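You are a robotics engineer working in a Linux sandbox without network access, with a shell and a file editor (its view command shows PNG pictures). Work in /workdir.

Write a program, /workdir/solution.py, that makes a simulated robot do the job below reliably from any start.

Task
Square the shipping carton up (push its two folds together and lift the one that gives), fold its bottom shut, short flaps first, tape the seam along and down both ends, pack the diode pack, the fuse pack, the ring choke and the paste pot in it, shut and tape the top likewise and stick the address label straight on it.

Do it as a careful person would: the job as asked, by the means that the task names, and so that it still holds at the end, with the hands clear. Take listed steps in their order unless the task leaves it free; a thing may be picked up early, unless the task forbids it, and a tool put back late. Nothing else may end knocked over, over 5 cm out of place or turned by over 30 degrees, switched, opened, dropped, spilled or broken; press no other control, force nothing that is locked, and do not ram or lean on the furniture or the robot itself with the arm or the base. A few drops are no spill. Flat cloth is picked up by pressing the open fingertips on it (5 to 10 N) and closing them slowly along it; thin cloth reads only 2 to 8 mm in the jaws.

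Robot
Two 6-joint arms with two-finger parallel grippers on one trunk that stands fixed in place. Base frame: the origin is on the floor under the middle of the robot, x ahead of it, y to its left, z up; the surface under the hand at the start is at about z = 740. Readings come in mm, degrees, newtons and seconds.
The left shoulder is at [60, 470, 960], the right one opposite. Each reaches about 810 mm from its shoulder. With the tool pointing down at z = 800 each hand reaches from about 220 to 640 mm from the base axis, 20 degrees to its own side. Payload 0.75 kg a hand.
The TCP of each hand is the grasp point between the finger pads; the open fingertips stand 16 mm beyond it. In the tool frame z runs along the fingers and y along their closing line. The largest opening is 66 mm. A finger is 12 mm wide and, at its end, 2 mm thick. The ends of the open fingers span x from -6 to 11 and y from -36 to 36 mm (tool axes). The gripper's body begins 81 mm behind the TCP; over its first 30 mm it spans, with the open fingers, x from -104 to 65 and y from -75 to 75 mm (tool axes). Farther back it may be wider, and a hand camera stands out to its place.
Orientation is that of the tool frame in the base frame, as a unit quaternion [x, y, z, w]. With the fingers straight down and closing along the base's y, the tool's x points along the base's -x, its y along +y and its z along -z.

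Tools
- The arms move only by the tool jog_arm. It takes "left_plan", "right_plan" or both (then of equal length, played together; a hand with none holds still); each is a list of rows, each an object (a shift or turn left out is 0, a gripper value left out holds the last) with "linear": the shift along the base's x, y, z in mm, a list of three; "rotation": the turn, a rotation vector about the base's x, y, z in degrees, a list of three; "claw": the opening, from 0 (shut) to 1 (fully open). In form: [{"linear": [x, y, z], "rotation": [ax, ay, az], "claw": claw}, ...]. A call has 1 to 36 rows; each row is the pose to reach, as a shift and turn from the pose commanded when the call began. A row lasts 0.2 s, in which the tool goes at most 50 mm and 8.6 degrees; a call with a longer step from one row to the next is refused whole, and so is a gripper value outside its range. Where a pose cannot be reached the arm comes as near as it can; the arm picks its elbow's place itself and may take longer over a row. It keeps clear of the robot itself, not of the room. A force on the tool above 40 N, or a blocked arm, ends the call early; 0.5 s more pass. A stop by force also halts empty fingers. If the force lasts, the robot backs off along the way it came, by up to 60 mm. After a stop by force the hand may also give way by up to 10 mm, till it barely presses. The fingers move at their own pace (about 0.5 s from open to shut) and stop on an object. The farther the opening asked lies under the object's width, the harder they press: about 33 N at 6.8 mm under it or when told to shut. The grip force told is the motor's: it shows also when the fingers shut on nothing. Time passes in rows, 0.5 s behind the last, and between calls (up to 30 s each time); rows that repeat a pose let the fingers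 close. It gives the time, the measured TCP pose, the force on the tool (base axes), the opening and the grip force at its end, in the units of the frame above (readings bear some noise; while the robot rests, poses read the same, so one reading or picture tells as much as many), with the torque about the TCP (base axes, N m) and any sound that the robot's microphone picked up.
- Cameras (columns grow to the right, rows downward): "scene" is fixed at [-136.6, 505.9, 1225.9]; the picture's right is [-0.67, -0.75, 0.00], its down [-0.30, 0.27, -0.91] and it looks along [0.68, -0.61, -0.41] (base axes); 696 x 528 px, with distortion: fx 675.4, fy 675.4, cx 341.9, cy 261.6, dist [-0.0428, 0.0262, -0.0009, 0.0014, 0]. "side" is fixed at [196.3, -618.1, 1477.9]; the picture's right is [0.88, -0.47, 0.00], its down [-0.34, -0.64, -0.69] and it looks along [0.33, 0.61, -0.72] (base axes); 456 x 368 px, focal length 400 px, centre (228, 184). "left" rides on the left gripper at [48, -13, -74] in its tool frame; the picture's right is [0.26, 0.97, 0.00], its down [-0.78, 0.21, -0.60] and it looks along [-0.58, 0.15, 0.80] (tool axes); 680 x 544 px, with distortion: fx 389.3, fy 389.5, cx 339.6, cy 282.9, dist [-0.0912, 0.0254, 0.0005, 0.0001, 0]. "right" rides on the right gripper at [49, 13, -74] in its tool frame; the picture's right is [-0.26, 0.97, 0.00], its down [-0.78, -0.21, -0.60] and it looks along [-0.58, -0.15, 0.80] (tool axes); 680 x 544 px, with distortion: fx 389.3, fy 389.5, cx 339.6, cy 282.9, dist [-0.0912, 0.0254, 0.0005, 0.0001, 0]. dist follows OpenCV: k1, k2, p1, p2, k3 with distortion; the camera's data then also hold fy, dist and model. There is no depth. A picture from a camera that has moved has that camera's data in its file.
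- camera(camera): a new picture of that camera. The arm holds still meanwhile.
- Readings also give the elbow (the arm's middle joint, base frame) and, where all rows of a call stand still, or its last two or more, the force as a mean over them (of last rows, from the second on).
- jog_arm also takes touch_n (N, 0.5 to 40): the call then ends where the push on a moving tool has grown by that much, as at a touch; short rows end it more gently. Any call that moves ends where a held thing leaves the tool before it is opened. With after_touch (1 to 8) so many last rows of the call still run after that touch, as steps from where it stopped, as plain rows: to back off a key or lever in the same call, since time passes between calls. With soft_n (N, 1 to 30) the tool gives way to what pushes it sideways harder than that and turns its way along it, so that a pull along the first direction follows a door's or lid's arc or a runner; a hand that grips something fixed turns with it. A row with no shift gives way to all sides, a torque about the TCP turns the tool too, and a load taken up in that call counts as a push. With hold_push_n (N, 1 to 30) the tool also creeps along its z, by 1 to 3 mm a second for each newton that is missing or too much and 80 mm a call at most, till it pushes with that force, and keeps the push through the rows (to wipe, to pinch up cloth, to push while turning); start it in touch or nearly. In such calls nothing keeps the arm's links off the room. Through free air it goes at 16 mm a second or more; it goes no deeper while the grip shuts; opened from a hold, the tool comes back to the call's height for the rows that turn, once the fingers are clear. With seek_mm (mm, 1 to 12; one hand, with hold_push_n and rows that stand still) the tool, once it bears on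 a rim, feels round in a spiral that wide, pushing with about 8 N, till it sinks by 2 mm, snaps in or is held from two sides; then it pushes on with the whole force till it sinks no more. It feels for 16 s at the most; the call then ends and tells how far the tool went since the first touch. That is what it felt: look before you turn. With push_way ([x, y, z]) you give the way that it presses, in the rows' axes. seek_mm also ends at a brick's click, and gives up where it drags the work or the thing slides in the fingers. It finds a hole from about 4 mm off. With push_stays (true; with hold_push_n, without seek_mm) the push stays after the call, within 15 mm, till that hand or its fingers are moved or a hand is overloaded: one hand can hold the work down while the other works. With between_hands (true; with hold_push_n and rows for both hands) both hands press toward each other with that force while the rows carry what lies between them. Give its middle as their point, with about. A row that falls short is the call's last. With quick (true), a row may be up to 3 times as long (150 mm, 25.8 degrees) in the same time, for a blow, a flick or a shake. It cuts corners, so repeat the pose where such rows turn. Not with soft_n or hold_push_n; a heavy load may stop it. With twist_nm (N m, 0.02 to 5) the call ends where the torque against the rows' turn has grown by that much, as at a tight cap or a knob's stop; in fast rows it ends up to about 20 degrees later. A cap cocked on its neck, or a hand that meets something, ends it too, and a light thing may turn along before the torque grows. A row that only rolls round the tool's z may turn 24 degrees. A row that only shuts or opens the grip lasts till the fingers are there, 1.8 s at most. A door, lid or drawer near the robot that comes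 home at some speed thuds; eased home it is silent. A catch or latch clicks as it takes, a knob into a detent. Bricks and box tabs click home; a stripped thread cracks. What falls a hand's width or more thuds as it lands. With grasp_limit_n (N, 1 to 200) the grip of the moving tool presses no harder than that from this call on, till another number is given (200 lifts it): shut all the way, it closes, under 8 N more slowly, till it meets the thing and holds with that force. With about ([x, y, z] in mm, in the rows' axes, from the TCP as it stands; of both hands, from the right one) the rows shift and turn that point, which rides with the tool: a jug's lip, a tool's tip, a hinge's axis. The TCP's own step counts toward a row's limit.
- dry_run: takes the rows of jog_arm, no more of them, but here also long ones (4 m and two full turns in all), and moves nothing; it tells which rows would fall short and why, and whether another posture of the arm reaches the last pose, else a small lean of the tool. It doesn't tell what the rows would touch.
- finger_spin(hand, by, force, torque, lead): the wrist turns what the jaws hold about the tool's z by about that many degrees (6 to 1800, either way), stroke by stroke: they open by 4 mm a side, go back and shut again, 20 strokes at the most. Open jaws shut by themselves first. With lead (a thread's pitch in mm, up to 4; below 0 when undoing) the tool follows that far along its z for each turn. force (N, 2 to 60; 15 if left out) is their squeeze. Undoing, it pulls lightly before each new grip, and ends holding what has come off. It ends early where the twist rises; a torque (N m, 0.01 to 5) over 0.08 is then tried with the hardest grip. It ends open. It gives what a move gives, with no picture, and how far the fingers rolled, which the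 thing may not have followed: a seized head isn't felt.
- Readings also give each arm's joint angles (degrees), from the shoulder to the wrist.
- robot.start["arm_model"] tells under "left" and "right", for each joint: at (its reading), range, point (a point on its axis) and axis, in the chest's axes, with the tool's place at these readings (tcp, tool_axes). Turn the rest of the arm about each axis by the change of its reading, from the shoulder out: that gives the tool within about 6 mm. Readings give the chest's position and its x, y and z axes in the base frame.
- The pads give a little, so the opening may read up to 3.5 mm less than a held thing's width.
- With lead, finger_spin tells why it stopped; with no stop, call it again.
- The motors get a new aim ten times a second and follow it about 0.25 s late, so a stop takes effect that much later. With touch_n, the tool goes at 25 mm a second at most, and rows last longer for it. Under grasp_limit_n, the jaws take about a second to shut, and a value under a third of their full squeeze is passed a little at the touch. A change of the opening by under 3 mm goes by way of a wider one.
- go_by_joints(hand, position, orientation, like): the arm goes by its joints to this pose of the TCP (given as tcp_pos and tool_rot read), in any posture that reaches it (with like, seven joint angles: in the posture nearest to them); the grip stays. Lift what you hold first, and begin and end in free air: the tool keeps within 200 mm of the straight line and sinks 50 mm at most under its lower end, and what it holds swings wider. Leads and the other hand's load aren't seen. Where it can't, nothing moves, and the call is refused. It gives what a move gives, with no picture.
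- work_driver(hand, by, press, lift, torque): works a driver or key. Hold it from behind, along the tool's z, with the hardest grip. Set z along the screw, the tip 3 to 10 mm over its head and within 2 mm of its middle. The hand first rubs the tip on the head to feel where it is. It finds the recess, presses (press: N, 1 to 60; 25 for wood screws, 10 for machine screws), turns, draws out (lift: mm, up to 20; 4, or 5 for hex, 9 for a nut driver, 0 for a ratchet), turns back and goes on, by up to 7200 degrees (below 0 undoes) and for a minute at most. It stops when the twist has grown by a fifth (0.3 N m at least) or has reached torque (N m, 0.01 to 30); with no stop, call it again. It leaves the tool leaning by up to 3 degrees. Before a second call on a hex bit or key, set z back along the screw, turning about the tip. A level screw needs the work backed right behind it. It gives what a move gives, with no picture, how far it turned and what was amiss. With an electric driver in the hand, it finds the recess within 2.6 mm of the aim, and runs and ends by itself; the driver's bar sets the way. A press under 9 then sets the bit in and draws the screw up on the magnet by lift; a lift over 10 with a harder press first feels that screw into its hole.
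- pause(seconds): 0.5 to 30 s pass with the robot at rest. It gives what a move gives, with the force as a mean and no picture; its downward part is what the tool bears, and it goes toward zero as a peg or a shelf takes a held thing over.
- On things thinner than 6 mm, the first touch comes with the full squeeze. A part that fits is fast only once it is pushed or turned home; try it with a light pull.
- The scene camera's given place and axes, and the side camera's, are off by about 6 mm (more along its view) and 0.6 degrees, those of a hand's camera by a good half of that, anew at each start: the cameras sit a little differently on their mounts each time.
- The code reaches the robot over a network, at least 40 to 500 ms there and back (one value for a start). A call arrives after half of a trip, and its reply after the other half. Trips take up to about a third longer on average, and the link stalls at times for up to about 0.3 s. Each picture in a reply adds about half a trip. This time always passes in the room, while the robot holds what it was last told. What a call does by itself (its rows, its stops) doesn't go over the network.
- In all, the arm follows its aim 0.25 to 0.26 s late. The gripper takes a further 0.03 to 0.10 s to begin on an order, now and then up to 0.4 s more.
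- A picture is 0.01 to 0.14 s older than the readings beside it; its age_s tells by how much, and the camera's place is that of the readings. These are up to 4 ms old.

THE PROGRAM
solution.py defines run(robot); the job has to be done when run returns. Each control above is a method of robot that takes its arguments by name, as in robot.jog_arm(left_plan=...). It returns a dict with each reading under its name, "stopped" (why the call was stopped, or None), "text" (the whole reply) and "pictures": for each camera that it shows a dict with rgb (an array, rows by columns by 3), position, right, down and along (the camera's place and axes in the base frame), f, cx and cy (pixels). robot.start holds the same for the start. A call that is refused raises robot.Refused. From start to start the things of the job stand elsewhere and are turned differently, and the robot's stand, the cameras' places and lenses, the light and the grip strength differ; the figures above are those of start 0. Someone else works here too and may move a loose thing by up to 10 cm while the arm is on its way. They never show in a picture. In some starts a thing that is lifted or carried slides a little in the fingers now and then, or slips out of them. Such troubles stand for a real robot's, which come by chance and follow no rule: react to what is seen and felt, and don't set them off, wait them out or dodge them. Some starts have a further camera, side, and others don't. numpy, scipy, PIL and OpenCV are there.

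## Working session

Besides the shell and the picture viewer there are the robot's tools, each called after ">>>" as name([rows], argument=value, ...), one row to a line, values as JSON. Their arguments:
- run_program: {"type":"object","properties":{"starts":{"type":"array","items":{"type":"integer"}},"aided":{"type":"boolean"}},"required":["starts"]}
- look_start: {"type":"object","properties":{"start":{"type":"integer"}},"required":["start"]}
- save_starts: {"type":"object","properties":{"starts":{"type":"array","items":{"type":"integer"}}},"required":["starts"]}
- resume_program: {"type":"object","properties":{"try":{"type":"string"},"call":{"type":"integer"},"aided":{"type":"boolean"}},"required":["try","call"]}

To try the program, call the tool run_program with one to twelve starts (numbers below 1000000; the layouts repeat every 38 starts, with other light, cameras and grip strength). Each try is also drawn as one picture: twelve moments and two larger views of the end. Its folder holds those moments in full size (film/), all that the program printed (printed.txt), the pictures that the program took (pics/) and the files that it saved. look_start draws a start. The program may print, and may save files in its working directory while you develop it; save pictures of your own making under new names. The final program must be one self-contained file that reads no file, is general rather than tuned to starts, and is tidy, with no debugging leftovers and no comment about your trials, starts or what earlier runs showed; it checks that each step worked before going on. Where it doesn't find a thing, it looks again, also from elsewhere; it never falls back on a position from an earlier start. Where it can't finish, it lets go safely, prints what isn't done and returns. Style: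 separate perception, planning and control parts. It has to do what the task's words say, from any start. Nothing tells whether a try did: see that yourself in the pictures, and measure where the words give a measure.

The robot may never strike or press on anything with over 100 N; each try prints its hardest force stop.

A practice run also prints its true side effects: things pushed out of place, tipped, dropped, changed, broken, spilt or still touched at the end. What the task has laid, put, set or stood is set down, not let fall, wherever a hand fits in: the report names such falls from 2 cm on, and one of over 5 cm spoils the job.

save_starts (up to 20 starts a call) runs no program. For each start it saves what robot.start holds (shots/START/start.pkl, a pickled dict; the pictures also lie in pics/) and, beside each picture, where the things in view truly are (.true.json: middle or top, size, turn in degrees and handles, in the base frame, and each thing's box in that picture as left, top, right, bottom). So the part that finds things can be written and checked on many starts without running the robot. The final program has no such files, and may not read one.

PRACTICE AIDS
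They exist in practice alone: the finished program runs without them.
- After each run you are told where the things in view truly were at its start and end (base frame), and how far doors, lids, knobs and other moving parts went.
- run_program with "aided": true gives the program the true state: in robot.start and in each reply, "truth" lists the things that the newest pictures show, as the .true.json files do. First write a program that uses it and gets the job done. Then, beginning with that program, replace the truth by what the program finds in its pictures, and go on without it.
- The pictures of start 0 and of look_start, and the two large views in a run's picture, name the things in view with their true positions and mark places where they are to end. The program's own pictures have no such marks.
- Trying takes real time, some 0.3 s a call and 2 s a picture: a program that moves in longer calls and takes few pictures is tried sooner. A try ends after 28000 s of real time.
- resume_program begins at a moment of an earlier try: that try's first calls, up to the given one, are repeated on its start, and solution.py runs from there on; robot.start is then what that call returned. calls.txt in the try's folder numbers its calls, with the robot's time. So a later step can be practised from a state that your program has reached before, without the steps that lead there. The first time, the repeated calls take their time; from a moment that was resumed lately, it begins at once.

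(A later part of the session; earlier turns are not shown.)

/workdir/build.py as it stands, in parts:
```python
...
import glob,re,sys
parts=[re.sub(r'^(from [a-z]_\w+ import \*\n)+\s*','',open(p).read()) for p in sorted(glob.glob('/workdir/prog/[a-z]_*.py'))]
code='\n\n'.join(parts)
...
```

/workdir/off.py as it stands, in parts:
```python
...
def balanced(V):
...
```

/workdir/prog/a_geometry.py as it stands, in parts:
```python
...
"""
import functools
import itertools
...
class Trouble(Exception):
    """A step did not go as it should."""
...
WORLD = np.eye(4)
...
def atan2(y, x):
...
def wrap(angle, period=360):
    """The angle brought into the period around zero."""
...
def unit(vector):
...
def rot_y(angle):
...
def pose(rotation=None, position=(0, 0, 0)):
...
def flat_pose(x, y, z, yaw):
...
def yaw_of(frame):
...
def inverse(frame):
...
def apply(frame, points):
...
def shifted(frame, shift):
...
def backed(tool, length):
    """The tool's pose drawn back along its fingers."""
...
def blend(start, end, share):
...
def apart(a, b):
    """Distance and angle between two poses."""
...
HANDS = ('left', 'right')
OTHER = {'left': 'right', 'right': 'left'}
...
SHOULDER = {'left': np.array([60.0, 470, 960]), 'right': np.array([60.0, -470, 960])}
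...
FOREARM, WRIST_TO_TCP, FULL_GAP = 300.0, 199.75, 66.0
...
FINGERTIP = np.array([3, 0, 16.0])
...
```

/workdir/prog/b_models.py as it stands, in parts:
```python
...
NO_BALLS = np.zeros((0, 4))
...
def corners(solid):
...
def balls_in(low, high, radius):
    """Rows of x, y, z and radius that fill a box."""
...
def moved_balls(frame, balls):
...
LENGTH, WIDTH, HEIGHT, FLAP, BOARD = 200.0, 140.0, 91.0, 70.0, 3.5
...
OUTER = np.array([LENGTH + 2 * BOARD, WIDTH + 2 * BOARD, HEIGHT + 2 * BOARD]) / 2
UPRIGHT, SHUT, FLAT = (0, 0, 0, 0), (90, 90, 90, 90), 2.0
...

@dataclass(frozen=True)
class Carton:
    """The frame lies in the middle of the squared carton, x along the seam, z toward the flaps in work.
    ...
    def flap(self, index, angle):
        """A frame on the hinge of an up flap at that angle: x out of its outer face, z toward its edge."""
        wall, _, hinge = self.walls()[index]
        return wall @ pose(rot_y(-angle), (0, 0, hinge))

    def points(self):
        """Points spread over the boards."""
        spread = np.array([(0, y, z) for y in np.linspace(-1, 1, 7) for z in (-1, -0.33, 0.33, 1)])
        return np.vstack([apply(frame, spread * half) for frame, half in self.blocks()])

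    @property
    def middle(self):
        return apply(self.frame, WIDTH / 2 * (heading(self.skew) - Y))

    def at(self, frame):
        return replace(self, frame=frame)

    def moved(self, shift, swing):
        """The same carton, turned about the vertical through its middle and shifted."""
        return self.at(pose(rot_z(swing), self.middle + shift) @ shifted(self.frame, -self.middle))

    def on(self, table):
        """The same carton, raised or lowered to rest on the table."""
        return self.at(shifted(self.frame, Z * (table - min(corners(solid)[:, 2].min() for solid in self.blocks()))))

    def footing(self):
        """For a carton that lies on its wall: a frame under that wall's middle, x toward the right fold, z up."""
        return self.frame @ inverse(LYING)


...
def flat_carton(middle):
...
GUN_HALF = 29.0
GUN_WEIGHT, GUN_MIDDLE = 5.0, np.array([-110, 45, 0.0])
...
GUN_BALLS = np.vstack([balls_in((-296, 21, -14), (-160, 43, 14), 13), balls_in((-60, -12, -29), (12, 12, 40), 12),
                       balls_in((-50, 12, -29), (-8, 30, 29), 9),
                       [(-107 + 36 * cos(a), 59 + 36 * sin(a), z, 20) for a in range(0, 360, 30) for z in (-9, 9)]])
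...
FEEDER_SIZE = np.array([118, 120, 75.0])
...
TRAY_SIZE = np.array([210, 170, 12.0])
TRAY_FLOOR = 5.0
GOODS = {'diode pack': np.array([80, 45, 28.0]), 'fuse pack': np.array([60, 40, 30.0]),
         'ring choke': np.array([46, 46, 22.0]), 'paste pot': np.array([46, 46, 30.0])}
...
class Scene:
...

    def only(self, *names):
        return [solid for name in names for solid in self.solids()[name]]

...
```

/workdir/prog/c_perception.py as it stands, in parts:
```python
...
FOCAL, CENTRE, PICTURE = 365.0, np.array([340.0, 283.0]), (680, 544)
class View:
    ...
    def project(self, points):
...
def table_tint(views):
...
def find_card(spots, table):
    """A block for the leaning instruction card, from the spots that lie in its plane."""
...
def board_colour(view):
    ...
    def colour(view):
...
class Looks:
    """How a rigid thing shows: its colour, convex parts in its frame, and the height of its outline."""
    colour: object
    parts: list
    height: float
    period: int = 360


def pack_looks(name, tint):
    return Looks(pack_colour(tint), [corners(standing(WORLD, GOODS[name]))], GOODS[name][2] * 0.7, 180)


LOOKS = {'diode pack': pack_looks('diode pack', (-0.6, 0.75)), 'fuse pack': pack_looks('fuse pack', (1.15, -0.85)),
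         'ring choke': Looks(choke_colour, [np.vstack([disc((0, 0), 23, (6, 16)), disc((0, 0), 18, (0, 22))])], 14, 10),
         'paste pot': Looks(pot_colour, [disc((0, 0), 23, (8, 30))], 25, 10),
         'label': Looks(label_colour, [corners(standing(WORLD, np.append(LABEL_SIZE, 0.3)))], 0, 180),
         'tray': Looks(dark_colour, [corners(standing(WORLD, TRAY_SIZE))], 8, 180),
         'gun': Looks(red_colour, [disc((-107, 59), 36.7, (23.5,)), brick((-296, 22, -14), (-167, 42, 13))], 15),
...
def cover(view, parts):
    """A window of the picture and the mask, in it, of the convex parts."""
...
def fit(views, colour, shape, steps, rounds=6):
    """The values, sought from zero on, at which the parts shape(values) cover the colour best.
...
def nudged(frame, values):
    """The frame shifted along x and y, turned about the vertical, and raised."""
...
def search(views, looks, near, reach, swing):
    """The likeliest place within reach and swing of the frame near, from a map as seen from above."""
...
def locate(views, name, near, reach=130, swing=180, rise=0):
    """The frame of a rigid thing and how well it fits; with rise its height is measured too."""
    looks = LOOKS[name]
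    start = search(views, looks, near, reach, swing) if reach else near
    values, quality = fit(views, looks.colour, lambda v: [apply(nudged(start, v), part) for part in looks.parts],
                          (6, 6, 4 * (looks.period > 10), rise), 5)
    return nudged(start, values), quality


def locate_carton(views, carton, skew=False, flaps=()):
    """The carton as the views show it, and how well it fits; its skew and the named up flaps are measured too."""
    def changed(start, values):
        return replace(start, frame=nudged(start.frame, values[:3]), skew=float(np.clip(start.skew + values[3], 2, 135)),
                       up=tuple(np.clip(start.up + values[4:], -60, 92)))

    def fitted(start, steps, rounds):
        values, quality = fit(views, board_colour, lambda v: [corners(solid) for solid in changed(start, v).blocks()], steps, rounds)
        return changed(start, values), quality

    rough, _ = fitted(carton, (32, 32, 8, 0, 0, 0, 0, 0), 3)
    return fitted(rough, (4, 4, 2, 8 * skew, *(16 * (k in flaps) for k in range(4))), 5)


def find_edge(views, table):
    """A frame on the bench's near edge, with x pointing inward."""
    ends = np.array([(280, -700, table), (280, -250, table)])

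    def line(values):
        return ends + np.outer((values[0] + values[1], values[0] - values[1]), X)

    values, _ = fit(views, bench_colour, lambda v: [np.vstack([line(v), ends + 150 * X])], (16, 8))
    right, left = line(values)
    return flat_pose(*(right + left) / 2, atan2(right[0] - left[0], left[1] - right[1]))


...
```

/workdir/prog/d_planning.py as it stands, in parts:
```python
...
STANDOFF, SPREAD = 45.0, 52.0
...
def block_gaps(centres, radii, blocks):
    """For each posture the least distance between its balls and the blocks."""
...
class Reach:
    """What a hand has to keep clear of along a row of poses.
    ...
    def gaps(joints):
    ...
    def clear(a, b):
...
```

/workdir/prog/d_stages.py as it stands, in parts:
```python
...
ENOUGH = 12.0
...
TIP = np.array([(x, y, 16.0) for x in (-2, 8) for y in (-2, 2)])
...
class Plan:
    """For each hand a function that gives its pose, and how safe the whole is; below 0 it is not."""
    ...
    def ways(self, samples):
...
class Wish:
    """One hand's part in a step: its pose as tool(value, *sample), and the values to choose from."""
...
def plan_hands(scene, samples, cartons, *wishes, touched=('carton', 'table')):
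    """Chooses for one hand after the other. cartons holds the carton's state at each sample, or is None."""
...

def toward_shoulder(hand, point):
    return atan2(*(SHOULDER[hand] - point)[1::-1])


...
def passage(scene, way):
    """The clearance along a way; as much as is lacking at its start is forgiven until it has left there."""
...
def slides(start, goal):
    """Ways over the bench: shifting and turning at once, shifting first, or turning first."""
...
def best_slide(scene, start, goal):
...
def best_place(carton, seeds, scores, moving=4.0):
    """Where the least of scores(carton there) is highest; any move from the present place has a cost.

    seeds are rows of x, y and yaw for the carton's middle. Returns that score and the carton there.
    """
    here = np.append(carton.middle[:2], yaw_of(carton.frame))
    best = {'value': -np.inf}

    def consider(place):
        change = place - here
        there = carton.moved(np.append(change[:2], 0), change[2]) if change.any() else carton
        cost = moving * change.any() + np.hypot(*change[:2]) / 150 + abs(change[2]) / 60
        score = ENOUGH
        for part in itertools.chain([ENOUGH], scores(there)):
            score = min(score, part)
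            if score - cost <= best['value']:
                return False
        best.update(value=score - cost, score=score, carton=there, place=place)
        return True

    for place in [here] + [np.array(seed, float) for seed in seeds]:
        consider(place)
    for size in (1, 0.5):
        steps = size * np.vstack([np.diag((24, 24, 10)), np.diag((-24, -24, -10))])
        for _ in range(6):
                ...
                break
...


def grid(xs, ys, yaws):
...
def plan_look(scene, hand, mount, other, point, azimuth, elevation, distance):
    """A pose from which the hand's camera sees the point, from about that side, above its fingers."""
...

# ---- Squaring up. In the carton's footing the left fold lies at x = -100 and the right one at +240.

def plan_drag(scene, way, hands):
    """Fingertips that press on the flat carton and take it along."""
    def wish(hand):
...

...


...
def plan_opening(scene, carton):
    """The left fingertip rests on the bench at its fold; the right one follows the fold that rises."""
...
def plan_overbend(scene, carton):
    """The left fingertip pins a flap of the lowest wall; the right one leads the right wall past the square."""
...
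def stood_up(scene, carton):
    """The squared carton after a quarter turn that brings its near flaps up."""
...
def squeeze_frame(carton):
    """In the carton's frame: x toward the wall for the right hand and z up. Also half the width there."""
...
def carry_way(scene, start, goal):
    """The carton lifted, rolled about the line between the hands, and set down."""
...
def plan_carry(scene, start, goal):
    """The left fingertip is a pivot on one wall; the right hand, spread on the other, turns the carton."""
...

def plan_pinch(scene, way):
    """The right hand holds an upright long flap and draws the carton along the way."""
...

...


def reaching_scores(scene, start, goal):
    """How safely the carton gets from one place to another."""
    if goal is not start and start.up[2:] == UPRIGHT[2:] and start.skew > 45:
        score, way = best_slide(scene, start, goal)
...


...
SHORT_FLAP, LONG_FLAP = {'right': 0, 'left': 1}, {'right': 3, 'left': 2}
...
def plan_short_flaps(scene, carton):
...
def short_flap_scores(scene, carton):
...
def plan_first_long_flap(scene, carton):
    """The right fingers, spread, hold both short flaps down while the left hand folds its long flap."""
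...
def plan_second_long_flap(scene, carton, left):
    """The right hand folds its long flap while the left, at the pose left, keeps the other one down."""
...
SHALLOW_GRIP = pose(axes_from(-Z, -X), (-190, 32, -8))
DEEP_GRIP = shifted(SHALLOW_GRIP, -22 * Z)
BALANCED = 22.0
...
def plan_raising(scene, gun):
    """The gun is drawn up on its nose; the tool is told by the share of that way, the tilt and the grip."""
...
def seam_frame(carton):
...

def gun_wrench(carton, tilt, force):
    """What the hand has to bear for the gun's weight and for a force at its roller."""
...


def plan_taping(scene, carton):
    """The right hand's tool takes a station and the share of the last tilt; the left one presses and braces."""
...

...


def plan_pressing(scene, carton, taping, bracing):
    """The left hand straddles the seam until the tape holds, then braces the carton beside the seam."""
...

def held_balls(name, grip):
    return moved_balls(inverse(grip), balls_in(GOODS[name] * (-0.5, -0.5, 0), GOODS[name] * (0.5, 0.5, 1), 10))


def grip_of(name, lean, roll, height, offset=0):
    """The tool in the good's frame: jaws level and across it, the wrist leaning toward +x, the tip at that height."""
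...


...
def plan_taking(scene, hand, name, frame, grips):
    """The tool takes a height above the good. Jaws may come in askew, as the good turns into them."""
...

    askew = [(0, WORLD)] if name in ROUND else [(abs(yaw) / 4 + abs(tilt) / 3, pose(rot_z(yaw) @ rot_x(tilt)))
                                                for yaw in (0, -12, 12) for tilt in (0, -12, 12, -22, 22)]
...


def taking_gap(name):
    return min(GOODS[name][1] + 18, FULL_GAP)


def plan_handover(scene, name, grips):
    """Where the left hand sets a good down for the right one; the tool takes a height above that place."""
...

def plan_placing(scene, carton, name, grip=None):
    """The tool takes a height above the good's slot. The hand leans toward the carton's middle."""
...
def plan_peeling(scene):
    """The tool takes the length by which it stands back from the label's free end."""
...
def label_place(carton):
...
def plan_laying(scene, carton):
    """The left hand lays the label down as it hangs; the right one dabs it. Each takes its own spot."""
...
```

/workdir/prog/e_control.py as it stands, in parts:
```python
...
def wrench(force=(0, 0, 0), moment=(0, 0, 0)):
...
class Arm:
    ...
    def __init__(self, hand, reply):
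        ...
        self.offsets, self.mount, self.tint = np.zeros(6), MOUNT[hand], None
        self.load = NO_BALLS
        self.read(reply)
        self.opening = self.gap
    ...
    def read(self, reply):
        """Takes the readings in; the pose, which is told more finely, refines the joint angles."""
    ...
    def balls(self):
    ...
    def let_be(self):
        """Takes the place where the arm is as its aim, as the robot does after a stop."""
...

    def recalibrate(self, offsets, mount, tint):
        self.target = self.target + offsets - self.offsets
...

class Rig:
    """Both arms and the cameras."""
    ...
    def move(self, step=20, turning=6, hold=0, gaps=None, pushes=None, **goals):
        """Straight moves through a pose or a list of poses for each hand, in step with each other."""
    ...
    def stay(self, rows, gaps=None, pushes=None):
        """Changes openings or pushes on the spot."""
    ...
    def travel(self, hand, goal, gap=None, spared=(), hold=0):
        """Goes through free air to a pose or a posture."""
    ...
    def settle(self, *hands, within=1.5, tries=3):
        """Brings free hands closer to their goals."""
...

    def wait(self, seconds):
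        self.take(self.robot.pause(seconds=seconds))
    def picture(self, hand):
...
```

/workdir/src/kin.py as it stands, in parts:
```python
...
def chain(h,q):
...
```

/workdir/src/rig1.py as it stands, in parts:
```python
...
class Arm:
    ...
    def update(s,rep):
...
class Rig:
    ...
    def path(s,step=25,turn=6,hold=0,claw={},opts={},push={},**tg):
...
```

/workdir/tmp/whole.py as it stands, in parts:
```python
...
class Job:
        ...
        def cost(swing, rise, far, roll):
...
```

```bash
cd /workdir; cat > prog/f_job.py <<'E'
from e_control import *


# ======================================================================================
# The job. Every step looks, plans, acts and checks, and can be begun again from any state.
# ======================================================================================

REST = (20, -20, 120, 0, 70, 20)
CALIBRATION_POSTURES = {
    'left': ((50, 34, 76, -86, 25, -122), (51, 32, 71, -15, 49, 25), (66, 44, 76, -100, 72, -11), (56, 43, 68, -72, 40, 74),
             (51, 16, 82, 14, 26, 121), (29, -32, 134, 48, 27, 21), (80, 1, 135, -90, 63, 12)),
    'right': ((64, 37, 84, -82, 68, -112), (47, 29, 73, -55, 62, -12), (58, 42, 69, -65, 51, 120), (35, 25, 72, 10, 63, 24),
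              (-6, 2, 111, 73, 48, 64), (44, -35, 154, -77, 22, 5), (65, -29, 144, -107, 35, -111))}
VIEWPOINTS = ((0, 1), (35, 0.9), (-35, 1.25), (10, 1.6), (60, 1.1))    # swing round the thing, and share of the distance
GOOD_FIT = 0.5
NO_PUSH = wrench()


class Moved(Trouble):
    """A thing is no longer where it was seen."""


class Eyes:
    """Takes the cameras to the things and keeps the scene up to date."""

    def __init__(self, rig, scene):
        self.rig, self.scene = rig, scene
        self.other_states = ()

    def look(self, hand, point, swing=0, elevation=52, distance=340):
        """A list with one view of the point, or an empty one if the camera cannot get there."""
        rig = self.rig
        plan = plan_look(self.scene, hand, rig[hand].mount, rig[OTHER[hand]].balls(), point,
                         toward_shoulder(hand, point) + swing, elevation, distance)
        if plan.score < 0 or rig[hand].held:
            return []
        rig.travel(hand, plan.tools[hand](), FULL_GAP, hold=2)
        return [rig.picture(hand)]

    def find(self, name, near, hands, reach=130, swing=180, rise=0, distance=340, wanted=2, views=()):
        """The frame of a rigid thing, and the views that showed it."""
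        views = list(views)
        for (side, far), hand in zip(VIEWPOINTS, itertools.cycle(hands)):
            views += self.look(hand, apply(near, LOOKS[name].centre), side, 66, distance * far)
            frame, quality = locate(views[-2:], name, near, reach, swing, rise)
            if quality > LOOKS[name].good_fit:
                if len(views) >= wanted:
                    return frame, views
                near = frame
        raise Trouble(f'the {name} was not found')

    def confirm(self, hand, name, frame):
        """Looks once more from where the hand stands, just before it takes the thing."""
        found, quality = locate([self.rig.picture(hand)], name, frame, 0)
        if quality < 0.6 * LOOKS[name].good_fit or np.linalg.norm(apply(found, LOOKS[name].centre) - apply(frame, LOOKS[name].centre)) > 9:
            raise Moved(f'the {name} is not where it was seen')

    def see_carton(self, hands=HANDS, skew=False, flaps=()):
        """Finds the carton anew; returns the views."""
        scene = self.scene
        for swing, far in VIEWPOINTS[:4]:
            views = [view for hand in hands for view in self.look(hand, scene.carton.middle, swing, 50, 360 * far)]
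            fits = [locate_carton(views, state, skew, flaps) for state in (scene.carton, *self.other_states)]
            carton, quality = max(fits, key=lambda found: found[1])
            if quality > GOOD_FIT:
                scene.carton, self.other_states = carton, ()
                return views
        raise Trouble('the carton was not found')

    def confirm_carton(self, hand):
        if disagreement(self.rig.picture(hand), self.scene.carton) > 0.12:
            raise Moved('the carton is not where it was seen')


class Job:
    def __init__(self, robot):
        self.scene = Scene()
        self.rig = Rig(robot, self.scene)
        self.eyes = Eyes(self.rig, self.scene)
        self.tries = 0
        self.wary = True
        self.gun_home = None
        self.taped = self.label_laid = False

    def stages(self):
        def closing(end):
            return [(f'folding the short {end} flaps', self.fold_short_flaps),
                    (f'folding the long {end} flaps', self.fold_long_flaps), (f'taping the {end}', self.tape)]

        return [('calibrating the cameras', self.calibrate), ('finding the things', self.survey),
                ('opening the carton', self.open_carton), ('squaring the carton', self.overbend),
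                ('standing the carton up', self.stand_up), *closing('bottom'), ('turning the carton over', self.turn_over),
                *((f'packing the {name}', functools.partial(self.pack, name)) for name in GOODS),
                *closing('top'), ('sticking the label on', self.stick_label)]

    def attempt(self, stage):
        """Does a step; after trouble the hands are drawn back, the carton is found anew and it is tried again."""
        self.tries, surprises = 0, 0
        for attempt in itertools.count():
            self.wary = surprises < 2
            try:
                if attempt:
                    self.recover()
                return stage()
            except Moved as trouble:
                print(trouble)
                surprises += 1
            except (Trouble, self.rig.robot.Refused) as trouble:
                print(trouble)
                self.tries += 1
                if self.tries >= 5:
                    raise Trouble(trouble) from trouble

    # ---- Common moves

    def rest(self, *hands):
        for hand in hands:
            self.rig.travel(hand, REST)

    def approach(self, poses, gaps, back=STANDOFF, check=True):
        """Brings the hands along their fingers to poses by the carton, after a last look at it."""
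        for hand, tool in poses.items():
            self.rig.travel(hand, backed(tool, back), gaps[hand], hold=1)
        if check and self.wary:
            self.eyes.confirm_carton(list(poses)[-1])
        self.rig.move(step=15, hold=1, **poses)
        self.rig.settle(*poses)

    def leave(self, *hands, back=STANDOFF):
        self.rig.move(step=15, pushes=dict.fromkeys(hands, NO_PUSH), **{hand: backed(self.rig[hand].goal, back) for hand in hands})

    def withdraw(self):
        """Frees both hands from whatever they touch, keeping what they carry."""
        rig = self.rig
        for hand in HANDS[::-1]:
            arm = rig[hand]
            arm.let_be() if not arm.held else None
            if arm.held and not holds(arm):
                self.scene.lose(arm.held[0], arm.tool @ inverse(arm.held[1]))
                arm.release()
            if not arm.held and arm.gap > arm.opening + 1:
                rig.stay(3, gaps={hand: min(arm.gap + 14, FULL_GAP)})
            for _ in range(4):
                goal = plan_retreat(self.scene, hand, arm.goal, arm.opening, arm.load, rig[OTHER[hand]].balls())
                if goal is None:
                    break
                rig.move(step=12, **{hand: goal})

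    def recover(self):
        self.withdraw()
        if self.rig['right'].held and self.rig['right'].held[0] == 'gun':
            self.return_gun()
        carton = self.scene.carton
        if carton is not None and self.scene.gun is not None:
            self.eyes.see_carton(skew=carton.lying and carton.up == carton.down, flaps=range(4) if carton.standing else ())

    def give_up(self):
        """Sets down what the hands hold and takes them away."""
        self.withdraw()
        for hand in HANDS:
            if self.rig[hand].held:
                self.return_gun() if self.rig[hand].held[0] == 'gun' else self.set_aside(hand)
        self.rest(*HANDS)

    # ---- Getting to know the room

    def calibrate(self):
        rig, views = self.rig, {hand: [] for hand in HANDS}
        self.rest('right')
        for hand in HANDS:
            for posture in CALIBRATION_POSTURES[hand]:
                rig.travel(hand, posture + rig.rng.uniform(-1, 1, 6) * (3, 0, 0, 6, 6, 12) * (self.tries > 0), hold=3)
                views[hand].append(rig.picture(hand))
            self.rest(hand)
        found, spots, doubt = calibrate(views['left'] + views['right'])
        if doubt > 0.6:
            raise Trouble('the pictures do not agree')
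        self.scene.card = find_card(spots, self.scene.table)
        for hand in HANDS:
            rig[hand].recalibrate(*found[hand], table_tint(views[hand]))

    def find_feeder(self, near, reach):
        scene = self.scene
        scene.label, views = self.eyes.find('label', near, ('left',), reach, 50, 3, 300)
        scene.feeder = scene.label @ pose(None, (26, 0, -FEEDER_SIZE[2]))
        return views

    def survey(self):
        scene, eyes = self.scene, self.eyes
        views = self.find_feeder(flat_pose(350, 130, scene.table + FEEDER_SIZE[2], 0), 200)
        scene.table = scene.feeder[2, 3]
        scene.tray, over_tray = eyes.find('tray', flat_pose(575, 190, scene.table, 0), ('left',), 170)
        for name in GOODS:
            near = shifted(scene.tray, TRAY_FLOOR * Z)
            frame, quality = locate(over_tray, name, near, 95)
            scene.goods[name] = frame if quality > LOOKS[name].good_fit else eyes.find(name, near, ('left',), 110, distance=260)[0]
        middle, over_carton = eyes.find('flat carton', flat_pose(460, -160, scene.table, -90), HANDS, 180, distance=420)
        gun, over_gun = eyes.find('gun', flat_pose(625, -540, scene.table + GUN_HALF, 0), ('right',), 180, 40, distance=400)
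        scene.edge = find_edge(views + over_carton + over_gun, scene.table)
        scene.carton, scene.gun = flat_carton(giving_way(over_carton, middle)), gun

    # ---- Moving the carton

    def bring(self, scores, seeds):
        """Moves the carton until it stands where scores(scene, carton) are good."""
        scene = self.scene
        for moving in (3, 6, 9, 12, 12, 12):
            start = scene.carton
            score, goal = best_place(start, seeds, lambda there: itertools.chain(scores(scene, there), reaching_scores(scene, start, there)), moving)
            if score < 0:
                raise Trouble('there is no room for the carton')
            if goal is start:
                return start
            self.drag(goal) if start.skew < 45 else self.draw(goal) if start.pinchable else self.carry(goal)
            self.eyes.see_carton()
            seeds = [(*goal.middle[:2], yaw_of(goal.frame))]
        raise Trouble('the carton does not go where it is led')

    def drag(self, goal):
        """Slides the flat carton toward the goal: with both hands, or without a turn with the right one alone."""
        rig, scene = self.rig, self.scene
        _, way = best_slide(scene, scene.carton, goal)
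        straight = slides(scene.carton, scene.carton.moved(goal.middle - scene.carton.middle, 0))[0]
        for way, hands in [(way[:count], HANDS) for count in (7, 5, 3)] + [(straight[:count], ('right',)) for count in (7, 5, 3)]:
            plan = plan_drag(scene, way, hands)
            if min(plan.score, passage(scene, way)) > 0:
                break
        else:
            raise Trouble('the flat carton is out of reach')
        self.approach({hand: shifted(tool, 12 * Z) for hand, tool in plan.poses(way[0]).items()}, dict.fromkeys(hands, 0))
        rig.move(step=5, hold=2, pushes=dict.fromkeys(hands, -11 * Z), **plan.poses(way[0]))
        rig.move(step=8, hold=2, **plan.ways([(carton,) for carton in way[1:]]))
        scene.carton = way[-1]
        rig.move(step=6, pushes=dict.fromkeys(hands, NO_PUSH), **{hand: shifted(rig[hand].tool, 12 * Z) for hand in hands})
        self.leave(*hands)

    def draw(self, goal):
        """Leads the open carton over the bench by a long flap."""
        rig, scene = self.rig, self.scene
        _, way = best_slide(scene, scene.carton, goal)
        plan = plan_pinch(scene, way)
        self.rest('left')
        self.approach(plan.poses(way[0]), {'right': 30})
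        rig.stay(4, gaps={'right': 0})
        if rig['right'].gap < 0.8:
            rig.stay(2, gaps={'right': 30})
            raise Trouble('the fingers missed the flap')
        rig.move(step=14, turning=4, hold=2, right=[shifted(plan.tools['right'](carton), Z) for carton in way])
        scene.carton = goal
        rig.stay(3, gaps={'right': 26})
        self.leave('right')

    def carry(self, goal):
        """Takes the carton between both hands to the goal."""
        rig, scene = self.rig, self.scene
        start = scene.carton
        plan, way = plan_carry(scene, start, goal), carry_way(scene, start, goal)
        if plan.score < 0:
            raise Trouble('the hands cannot carry the carton there')
        grip, half = squeeze_frame(start)

        def squeeze(carton):
            across = (carton.frame @ grip)[:3, 0]
            return {'left': 7 * across, 'right': -7 * across}

        self.approach(plan.poses(start, 20), {'left': 0, 'right': SPREAD}, 30)
        rig.move(step=8, **plan.poses(start, 0))
        rig.stay(4, pushes=squeeze(start))
        self.eyes.other_states = (start, goal)
        for part in (way[1:6], way[6:10], way[10:-1]):
            rig.move(step=12, pushes=squeeze(part[-1]), **plan.ways([(carton, 0) for carton in part]))
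            scene.carton = min((start, goal), key=lambda state: apart(state.frame, part[-1].frame)[1])
        rig.move(step=4, hold=2, **plan.poses(goal.at(shifted(goal.frame, -2 * Z)), 0))
        scene.carton = goal
        rig.move(step=6, pushes=dict.fromkeys(HANDS, NO_PUSH), **plan.poses(goal, 20))
        self.leave(*HANDS, back=30)

    # ---- Squaring up

    def open_carton(self):
        rig, scene = self.rig, self.scene
        if scene.carton.skew > 12:
            return
        scene.carton = replace(scene.carton, skew=FLAT)
        carton = self.bring(squaring_scores, grid((400, 450, 500), (-90, -150, -210, -270), (-90, -70, -110)))
        plan, along = plan_opening(scene, carton), carton.footing()[:3, 0]
        self.approach({hand: shifted(tool, Z * (scene.table + 6 - lowest(tool))) for hand, tool in plan.poses(FLAT, 12).items()},
                      dict.fromkeys(HANDS, 0), 30)
        rig.feel_down(*HANDS)
        level = {hand: lowest(rig[hand].tool) - scene.table for hand in HANDS}
        level['right'] += (0, 1.2, -1, 2, 0)[self.tries]

        def poses(skew, out):
            return {hand: shifted(tool, Z * (level[hand] - (hand == 'left'))) for hand, tool in plan.poses(skew, out).items()}

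        def pushes(force):
            return {'left': 0.75 * force * along, 'right': -force * along}

        def span():
            return np.linalg.norm(apply(rig['left'].tool, FINGERTIP) - apply(rig['right'].tool, FINGERTIP))

        force = (17, 17, 19, 19, 15)[self.tries]
        rig.move(step=4, hold=1, **poses(FLAT, 9))
        rig.settle('right', within=0.8)
        rig.move(step=4, hold=1, **poses(FLAT, 0))
        rig.stay(8, pushes=pushes(force))
        flat_span = span()
        for skew in (10, 25):
            rig.move(step=5, hold=1, **poses(skew, 0))
        if span() > flat_span - 3.5:
            rig.move(step=8, **poses(FLAT, 0))
            rig.move(step=4, pushes=pushes(0), **poses(FLAT, 12))
            raise Trouble('the fold did not give')
        for skew, share in ((35, 0.85), (45, 0.68), (55, 0.45), (60, 0.35)):
            rig.move(step=8, pushes=pushes(share * force), **poses(skew, 0))
        rig.move(step=12, pushes=pushes(0), **{hand: [poses(45, 2)[hand], poses(20, 20)[hand]] for hand in HANDS})
        scene.table += (level['left'] + level['right']) / 2
        scene.carton = replace(carton, skew=21).on(scene.table)
        self.leave(*HANDS, back=30)
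        self.eyes.see_carton(skew=True)
        if scene.carton.skew <= 12:
            raise Trouble('the carton fell flat again')

    def overbend(self):
        """Bends the walls past the square, so that they spring back to it."""
        rig, scene = self.rig, self.scene
        self.open_carton()
        carton = scene.carton
        if carton.skew < 85:
            plan = plan_overbend(scene, carton)
            if plan.score < -14:
                raise Trouble('the hands cannot reach the opened carton')
            footing, wall = carton.footing(), plan.tools['right']
            first = max(10, carton.skew - 12)
            pin = plan.tools['left'](first, 165, BOARD)
            self.approach({'left': shifted(pin, 5 * Z), 'right': wall(first, 165, BOARD)}, dict.fromkeys(HANDS, 0), 35)
            rig.move(step=6, hold=1, pushes={'left': -14 * Z}, left=pin, right=wall(first, 150, BOARD))
            arc = [(angle, 133, max(BOARD, 20 - (angle - first - 10) / 3)) for angle in np.arange(first + 15, 136, 5)]
            rig.move(step=12, right=[wall(*station) for station in arc])
            rig.move(step=6, pushes={'right': -3 * footing[:3, :3] @ unit(X + Z)}, right=wall(141, 133, BOARD))
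            rig.wait(10)
            rig.move(step=12, pushes={'right': NO_PUSH}, right=[wall(angle, 133, BOARD) for angle in range(130, 70, -10)] + [wall(60, 150, 30)])
            scene.carton = replace(carton, skew=90)
            self.leave(*HANDS)
            self.eyes.see_carton(skew=True)
        if scene.carton.skew < 85:
            raise Trouble('the carton is not square yet')

    def stand_up(self):
        scene = self.scene
        if scene.carton.lying:
            start = scene.carton = replace(scene.carton, skew=90)
            _, goal = best_place(stood_up(scene, start), grid((380, 430, 480), (-60, -120, -180), (-90,)),
                                 lambda there: itertools.chain(short_flap_scores(scene, there), [plan_carry(scene, start, there).score]), 0)
            self.carry(goal)
            self.eyes.see_carton()
        if not scene.carton.standing:
            raise Trouble('the carton does not stand on its flaps')

    def turn_over(self):
        """Two quarter turns, end over end."""
        scene = self.scene
        for _ in range(3):
            if scene.carton.frame[2, 2] < -0.5:
                scene.carton = Carton(scene.carton.frame @ pose(rot_y(180)), up=UPRIGHT, down=SHUT)
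                self.taped = False
            if scene.carton.up == UPRIGHT:
                return
            self.carry(plan_tumble(scene, scene.carton))
            self.eyes.see_carton()
        raise Trouble('the carton did not turn over')

    # ---- Folding

    def fold_short_flaps(self):
        rig, scene = self.rig, self.scene
        carton = self.bring(short_flap_scores, grid((380, 430, 480), (-60, -120, -180), (-90, -70, -110)))
        plan = plan_short_flaps(scene, carton)
        self.approach(plan.poses(0, 20), dict.fromkeys(HANDS, 0))
        rig.move(step=6, **plan.poses(0, 0))
        for first, last, force in ((0, 30, 2), (30, 60, 3), (60, 90, 4), (90, 120, 4), (120, 142.5, 4)):
            rig.move(pushes={hand: -force * carton.flap(SHORT_FLAP[hand], last)[:3, 0] for hand in HANDS},
                     **plan.ways([(angle, 0) for angle in np.arange(first + 7.5, last + 1, 7.5)]))
        rig.wait(12)
        rig.move(pushes=dict.fromkeys(HANDS, NO_PUSH), **plan.ways([(angle, 0) for angle in np.arange(135, 59, -7.5)]))
        scene.carton = replace(carton, up=(73, 73, 0, 0))
        self.leave(*HANDS, back=60)
        self.eyes.see_carton(flaps=(0, 1))
        if min(scene.carton.up[:2]) < 50:
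            raise Trouble('a short flap sprang back')
        scene.carton = replace(scene.carton, up=(73, 73, 0, 0))

    def fold_long_flap(self, hand, tool, forces, bracing):
        """Folds the hand's long flap flat, while the other hand bears down with the force bracing."""
        rig, carton, first = self.rig, self.scene.carton, 0
        rig.move(step=6, **{hand: tool(0)})
        for last, force in forces:
            normal = carton.flap(LONG_FLAP[hand], last)[:3, 0]
            rig.move(pushes={hand: -force * normal, OTHER[hand]: force * normal * (1, 1, 0) - bracing * Z},
                     **{hand: [tool(angle) for angle in np.arange(first + 7.5, last + 1, 7.5)], OTHER[hand]: rig[OTHER[hand]].goal})
            first = last
        rig.stay(3, pushes={hand: -14 * Z})
        if lowest(rig[hand].tool) > carton.top + 12:
            raise Trouble('a long flap does not go down')

    def fold_long_flaps(self):
        rig, scene = self.rig, self.scene
        if min(scene.carton.up[2:]) < 32:
            carton = self.bring(long_flap_scores, grid((370, 420, 470), (-70, -120, -170), (0, -20, 20)))
            first = plan_first_long_flap(scene, carton)
            spread, fold = first.tools['right'], first.tools['left']
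            rig.travel('right', spread(0, 0, 130), 46)
            self.approach({'left': fold(0, 20, 0)}, {'left': 0})
            rig.move(step=12, hold=1, right=spread(0, 0, 47))
            rig.settle('right')
            rig.stay(3, gaps={'right': 53})
            rig.move(step=3, pushes={'right': -7 * Z}, right=spread(0, 0, 37))
            rig.move(step=3, gaps={'right': 48}, pushes={'right': -4 * Z}, right=spread(0, 0, 22))
            self.fold_long_flap('left', lambda angle: fold(angle, 0, 0), ((30, 3), (60, 4), (97.5, 8)), 3)
            scene.carton = replace(carton, up=(90, 90, 90, 0))
            rig.stay(3, gaps={'right': 30}, pushes={'right': NO_PUSH})
            rig.move(right=spread(0, 0, 140))
            second = plan_second_long_flap(scene, carton, rig['left'].goal).tools['right']
            self.approach({'right': second(0, 20)}, {'right': 0}, check=False)
            self.fold_long_flap('right', lambda angle: second(angle, 0), ((15, 2), (30, 3), (60, 4), (97.5, 8)), 14)
            rig.wait(12)
            back = np.arange(90, 40, -7.5)
            rig.move(pushes=dict.fromkeys(HANDS, NO_PUSH), left=[fold(angle, 0, 0) for angle in back], right=[second(angle, 0) for angle in back])
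            scene.carton = replace(carton, up=(88, 88, 52, 52))
            self.leave(*HANDS, back=60)
            self.eyes.see_carton(flaps=(2, 3))
        if min(scene.carton.up[2:]) < 32:
            raise Trouble('a long flap sprang back')

    # ---- Taping

    def fetch_gun(self):
        """Raises the gun, stands it on its roller to take its handle deeper into the jaws, and lifts it."""
        rig, scene, arm = self.rig, self.scene, self.rig['right']
        scene.gun, _ = self.eyes.find('gun', scene.gun, ('right',), swing=180 if self.gun_home is not None else 40, distance=330, wanted=1)
        plan = plan_raising(scene, scene.gun)
        if plan.score < 0:
            raise Trouble('the gun cannot be raised where it lies')
        raised = plan.tools['right']
        rig.travel('right', backed(raised(0, 0, SHALLOW_GRIP), 80), 48, hold=2)
        if self.wary:
            self.eyes.confirm('right', 'gun', scene.gun)
        rig.move(step=15, hold=1, right=raised(0, 0, SHALLOW_GRIP))
        rig.settle('right')
        self.gun_home = scene.gun if self.gun_home is None else self.gun_home
        self.close('right', 'gun', SHALLOW_GRIP)
        for shares, force in ((np.arange(1, 7) / 16, 2), (np.arange(7, 17) / 16, 3)):
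            rig.move(pushes={'right': force * Z}, right=[raised(share, 0, SHALLOW_GRIP) for share in shares])
        rig.move(hold=2, pushes={'right': Z}, right=raised(1, BALANCED, SHALLOW_GRIP))
        rig.stay(3, gaps={'right': 29}, pushes={'right': NO_PUSH})
        rig.settle('right')
        rig.move(step=5, hold=2, right=raised(1, BALANCED, DEEP_GRIP))
        self.close('right', 'gun', DEEP_GRIP)
        hanging = shifted(raised(1, 5, DEEP_GRIP), 45 * Z)
        rig.move(step=12, pushes={'right': gun_wrench(hanging, 0 * Z)}, right=hanging)
        self.check_hold(arm)

    def return_gun(self):
        rig, scene, arm = self.rig, self.scene, self.rig['right']
        raised, grip = plan_raising(scene, self.gun_home).tools['right'], arm.held[1]
        over = shifted(raised(1, 0, grip), 45 * Z)
        if arm.goal[2, 3] > over[2, 3] - 20:
            rig.move(right=gun_way(scene, arm.goal, over, arm.load))
        last = 0.075 * (grip[2, 3] < SHALLOW_GRIP[2, 3])
        upright = min(1, np.degrees(np.arcsin(-(arm.goal @ inverse(grip))[2, 0].clip(-1, 0))) / 88)
        for shares, force in ((np.linspace(upright, upright * 0.4, 10), 4), (np.linspace(upright * 0.4, last, 7), 1.5)):
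            rig.move(step=15, pushes={'right': force * Z}, right=[raised(share, 0, grip) for share in shares])
        rig.stay(4, gaps={'right': 46}, pushes={'right': NO_PUSH})
        arm.release()
        scene.gun = self.gun_home
        self.leave('right', back=80)
        scene.gun, _ = self.eyes.find('gun', scene.gun, ('right',), distance=330, wanted=1)
        distance, angle = apart(scene.gun, self.gun_home)
        if distance > 35 or angle > 20:
            raise Trouble('the gun is not back in its place')
        self.gun_home = None

    def press_top(self, bracing):
        """The left hand comes down on the long flaps and keeps them shut."""
        rig, carton = self.rig, self.scene.carton
        spot = plan_pressing(self.scene, carton, plan_taping(self.scene, carton), bracing).tools['left']()
        rig.travel('left', shifted(spot, (30 if bracing else 70) * Z), 0 if bracing else FULL_GAP, hold=1)
        if not bracing:
            if self.wary:
                self.eyes.confirm_carton('left')
            rig.settle('left')
        rig.move(step=6, hold=3, pushes={'left': (-15 if bracing else -22) * Z}, left=spot)
        if lowest(rig['left'].tool) > carton.top + 7:
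            raise Trouble('the long flaps do not lie flat')

    def roll_tape(self):
        rig, scene, arm = self.rig, self.scene, self.rig['right']
        carton = scene.carton
        gun, ahead = plan_taping(scene, carton).tools['right'], seam_frame(carton)[:3, 0]

        def roll(force, *stations, step=5, hold=0):
            rig.move(step, 3, hold, pushes={'right': gun_wrench(gun(*stations[-1]), force)}, right=[gun(*station) for station in stations])
            self.check_hold(arm)

        rig.move(right=gun_way(scene, arm.goal, gun(-140, -35, 0, 110), arm.load))
        roll(0 * Z, (-135, -35, 0), step=20, hold=1)
        rig.settle('right')
        rig.heard = ''
        for force in (4, 6, 7, 8, 9):
            roll(force * ahead, (-116, -35, 0), hold=2)
            if 'rip' in rig.heard and force >= 6:
                break
        roll(force * ahead, (-116, 6, 0), step=4)
        if 'rip' not in rig.heard:
            raise Trouble('the tape does not take')
        roll(0 * Z, (-112, 26, 0), step=3)
        roll(0 * Z, (-92, 24, 0), step=3)
        roll(-8 * Z, (-92, 13, 0), step=3, hold=1)
        roll(-8 * Z, (-5, 13, 0), step=6)
        rig.move(step=10, pushes={'left': NO_PUSH}, left=[rig['left'].goal] + [shifted(rig['left'].goal, 50 * Z + 10 * ahead)])
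        self.press_top(bracing=True)
        roll(-6 * Z, (50, 13, 0.5))
        roll(-5 * Z, (100, 13, 1))
        roll(0 * Z, (115, 18, 1), (129, 9, 1), (129, -14, 1), step=4)
        roll(-7 * ahead, (116, -14, 1), step=3, hold=2)
        roll(-7 * ahead, (116, -44, 1), step=3)
        roll(-2 * ahead, (116, -44, 0.3))
        roll(0 * Z, (150, -30, 0.3), (170, 60, 0.1), step=15)

    def tape(self):
        rig, scene = self.rig, self.scene
        if not self.taped:
            self.fold_long_flaps()
            self.bring(taping_scores, grid((370, 420), (-70, -120, -170), (0,)))
            self.press_top(bracing=False)
            scene.carton = replace(scene.carton, up=SHUT)
            self.eyes.see_carton(('right',))
            self.fetch_gun()
            self.roll_tape()
            self.taped = True
            self.leave('left', back=60)
        elif self.gun_home is not None:
            self.fetch_gun()
        if rig['right'].held:
            self.return_gun()
        views = self.eyes.see_carton(flaps=(2, 3))
        if min(scene.carton.up[2:]) < 75 or share_of(views, tape_colour, apply(seam_frame(scene.carton), np.outer(np.linspace(-90, 90, 40), X))) < 0.7:
            self.taped = False
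            raise Trouble('the seam is not taped shut')
        scene.carton = replace(scene.carton, up=SHUT)

    # ---- Packing

    def close(self, hand, name, grip):
        """Shuts the jaws on a thing, which from then on rides with the hand."""
        arm = self.rig[hand]
        self.rig.stay(5, gaps={hand: 0})
        arm.hold(name, grip)
        if not holds(arm):
            arm.release()
            self.rig.stay(3, gaps={hand: FULL_GAP})
            raise Trouble(f'the fingers missed the {name}')
        self.scene.take(name)

    @staticmethod
    def check_hold(arm):
        if not holds(arm):
            raise Trouble(f'the {arm.held[0]} slipped from the fingers')

    def find_good(self, hand, name):
        """Looks for the good where it was, on the tray or on the bench."""
        scene = self.scene
        frame, _ = self.eyes.find(name, scene.goods[name], (hand,), 125, distance=240, wanted=1)
        if abs(scene.floor_at(frame[:3, 3]) - frame[2, 3]) > 2:
            frame[2, 3] = scene.floor_at(frame[:3, 3])
            frame, _ = self.eyes.find(name, frame, (hand,), 30, distance=240, wanted=1)
        scene.goods[name] = frame

    def take(self, hand, name, grips):
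        rig, scene = self.rig, self.scene
        plan, grip = plan_taking(scene, hand, name, scene.goods[name], grips)
        if plan.score < 0:
            raise Trouble(f'the {name} is out of reach')
        tool = plan.tools[hand]
        rig.travel(hand, backed(tool(0), 55), taking_gap(name), hold=2)
        if self.wary:
            self.eyes.confirm(hand, name, scene.goods[name])
        rig.settle(hand)
        rig.move(step=10, hold=1, **{hand: tool(0)})
        rig.settle(hand)
        self.close(hand, name, grip)
        rig.move(step=12, **{hand: tool(50)})
        self.check_hold(rig[hand])

    def set_aside(self, hand):
        """Sets the held thing down where both hands can reach it."""
        rig, scene, arm = self.rig, self.scene, self.rig[hand]
        name, grip = arm.held
        plan = plan_handover(scene, name, [(0, grip)], hand)
        if plan.score < 0:
            raise Trouble(f'there is no room to set the {name} down')
        tool = plan.tools[hand]
        rig.travel(hand, tool(50))
        rig.move(step=8, hold=2, **{hand: tool(-2)})
        self.check_hold(arm)
        rig.stay(4, gaps={hand: taking_gap(name)})
        arm.release()
        scene.lose(name, tool(0) @ inverse(grip))
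        self.leave(hand, back=55)

    def pack(self, name):
        rig, scene, arm = self.rig, self.scene, self.rig['right']
        if not arm.held and not rig['left'].held:
            self.bring(functools.partial(packing_scores, names=list(scene.goods)), grid((400, 460, 520), (-220, -280, -340), (0, -45, -90)))
        placing = plan_placing(scene, scene.carton, name)
        grips = [(0, placing.tools['right'].args[0][0])]
        if not arm.held:
            if not rig['left'].held and plan_taking(scene, 'right', name, scene.goods[name], grips)[0].score < 0:
                self.rest('right')
                self.find_good('left', name)
                self.take('left', name, handover_grips(scene, name))
            if rig['left'].held:
                self.set_aside('left')
            self.rest('left')
            self.find_good('right', name)
            self.take('right', name, grips)
        placing = plan_placing(scene, scene.carton, name, arm.held[1])
        if placing.score < -14:
            raise Trouble('the hand does not pass between the flaps')
        tool = placing.tools['right']
        rig.travel('right', tool(170), hold=2)
        if self.wary:
            self.eyes.confirm_carton('right')
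        rig.move(step=15, hold=1, right=tool(70))
        rig.settle('right')
        self.check_hold(arm)
        rig.move(step=10, hold=2, right=tool(0))
        rig.stay(4, gaps={'right': GOODS[name][1] + 7})
        arm.release()
        rig.move(step=12, right=tool(170))
        views = self.eyes.see_carton(('right',))

    # ---- Labelling

    def peel_label(self):
        rig, scene = self.rig, self.scene
        self.find_feeder(scene.label, 120)
        plan = plan_peeling(scene)
        if plan.score < 0:
            raise Trouble('the label is out of reach')
        tool = plan.tools['left']
        rig.travel('left', tool(45), 26, hold=2)
        if self.wary:
            self.eyes.confirm('left', 'label', scene.label)
        rig.move(step=6, hold=1, left=tool(0))
        rig.settle('left')
        self.close('left', 'label', inverse(scene.label) @ tool(0))
        rig.move(step=10, left=[shifted(tool(0), 20 * Z - 5 * scene.feeder[:3, 0]), shifted(tool(0), 80 * Z), shifted(tool(0), 170 * Z)])

    def stick_label(self):
        rig, scene = self.rig, self.scene
        if not self.label_laid:
            if not rig['left'].held:
                self.bring(labelling_scores, grid((380, 430, 480), (-70, -130, -190), (0, -25, -50)))
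                self.rest('right')
                self.peel_label()
            plan = plan_laying(scene, scene.carton)
            lay, dab = (lambda *station: plan.tools['left'](station, None)), (lambda *spot: plan.tools['right'](None, spot))
            rig.travel('right', dab(70, -70, 60), 0, hold=1)
            rig.move(left=[shifted(lay(-40, 110, 40), 50 * Z), lay(-20, 110, 40)])
            if self.wary:
                self.eyes.confirm_carton('right')
            rig.settle('left')
            rig.move(step=5, hold=2, left=[lay(*station) for station in ((-12, 76, 40), (-22, 58, 38), (-34, 35, 36), (-41, 15, 35), (-42, 7, 35))])
            rig.move(step=10, right=[dab(40, 0, 30), dab(40, 0, 1)])
            rig.stay(4, pushes={'right': -8 * Z})
            rig.stay(4, gaps={'left': 10})
            rig['left'].release()
            self.label_laid = True
            rig.move(step=4, left=lay(-75, 14, 35))
            rig.move(left=lay(-110, 70, 35))
            for last, spot in itertools.pairwise(((40, 0), (0, 0), (-44, 0), (-44, 25), (-44, -25), (0, -25), (44, -25), (44, 25), (0, 25))):
                rig.move(step=12, pushes={'right': NO_PUSH}, right=dab(*last, 14))
                rig.move(step=12, right=[dab(*spot, 14), dab(*spot, 2)])
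                rig.move(hold=2, pushes={'right': -6 * Z}, right=dab(*spot, 0))
            rig.move(step=12, pushes={'right': NO_PUSH}, right=dab(*spot, 60))
        views = self.eyes.see_carton()
        found, quality = locate(views, 'label', label_place(scene.carton), 60, 40)
        if quality < GOOD_FIT or abs(wrap(yaw_of(found) - yaw_of(scene.carton.frame), 180)) > 10:
            raise Trouble('the label does not sit straight on the carton')
        self.rest(*HANDS)


def run(robot):
    job = Job(robot)
    stages = job.stages()
    for index, (name, stage) in enumerate(stages):
        try:
            job.attempt(stage)
        except Trouble:
            print('Not done:', ', '.join(name for name, _ in stages[index:]))
            with contextlib.suppress(Trouble, robot.Refused):
                job.give_up()
            return
    print('The carton is packed, taped and labelled.')
E
python - <<'E'
def sub(p,a,b):
    p='/workdir/prog/'+p;s=open(p).read();assert a in s,a;open(p,'w').write(s.replace(a,b,1))
sub('a_geometry.py','import functools','import contextlib\nimport functools')
# models
sub('b_models.py','''    def at(self, frame):''','''    @property
    def standing(self):
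        return self.frame[2, 2] > 0.5

    @property
    def lying(self):
        return self.frame[2, 1] > 0.5

    @property
    def pinchable(self):
        return self.standing and max(self.up[2:]) < 15

    @property
    def top(self):
        return self.frame[2, 3] + OUTER[2]

    def at(self, frame):''')
sub('b_models.py','''    def only(self, *names):''','''    def floor_at(self, point):
        on_tray = (np.abs(apply(inverse(self.tray), point)[:2]) < TRAY_SIZE[:2] / 2).all()
        return self.table + TRAY_FLOOR * on_tray

    def take(self, name):
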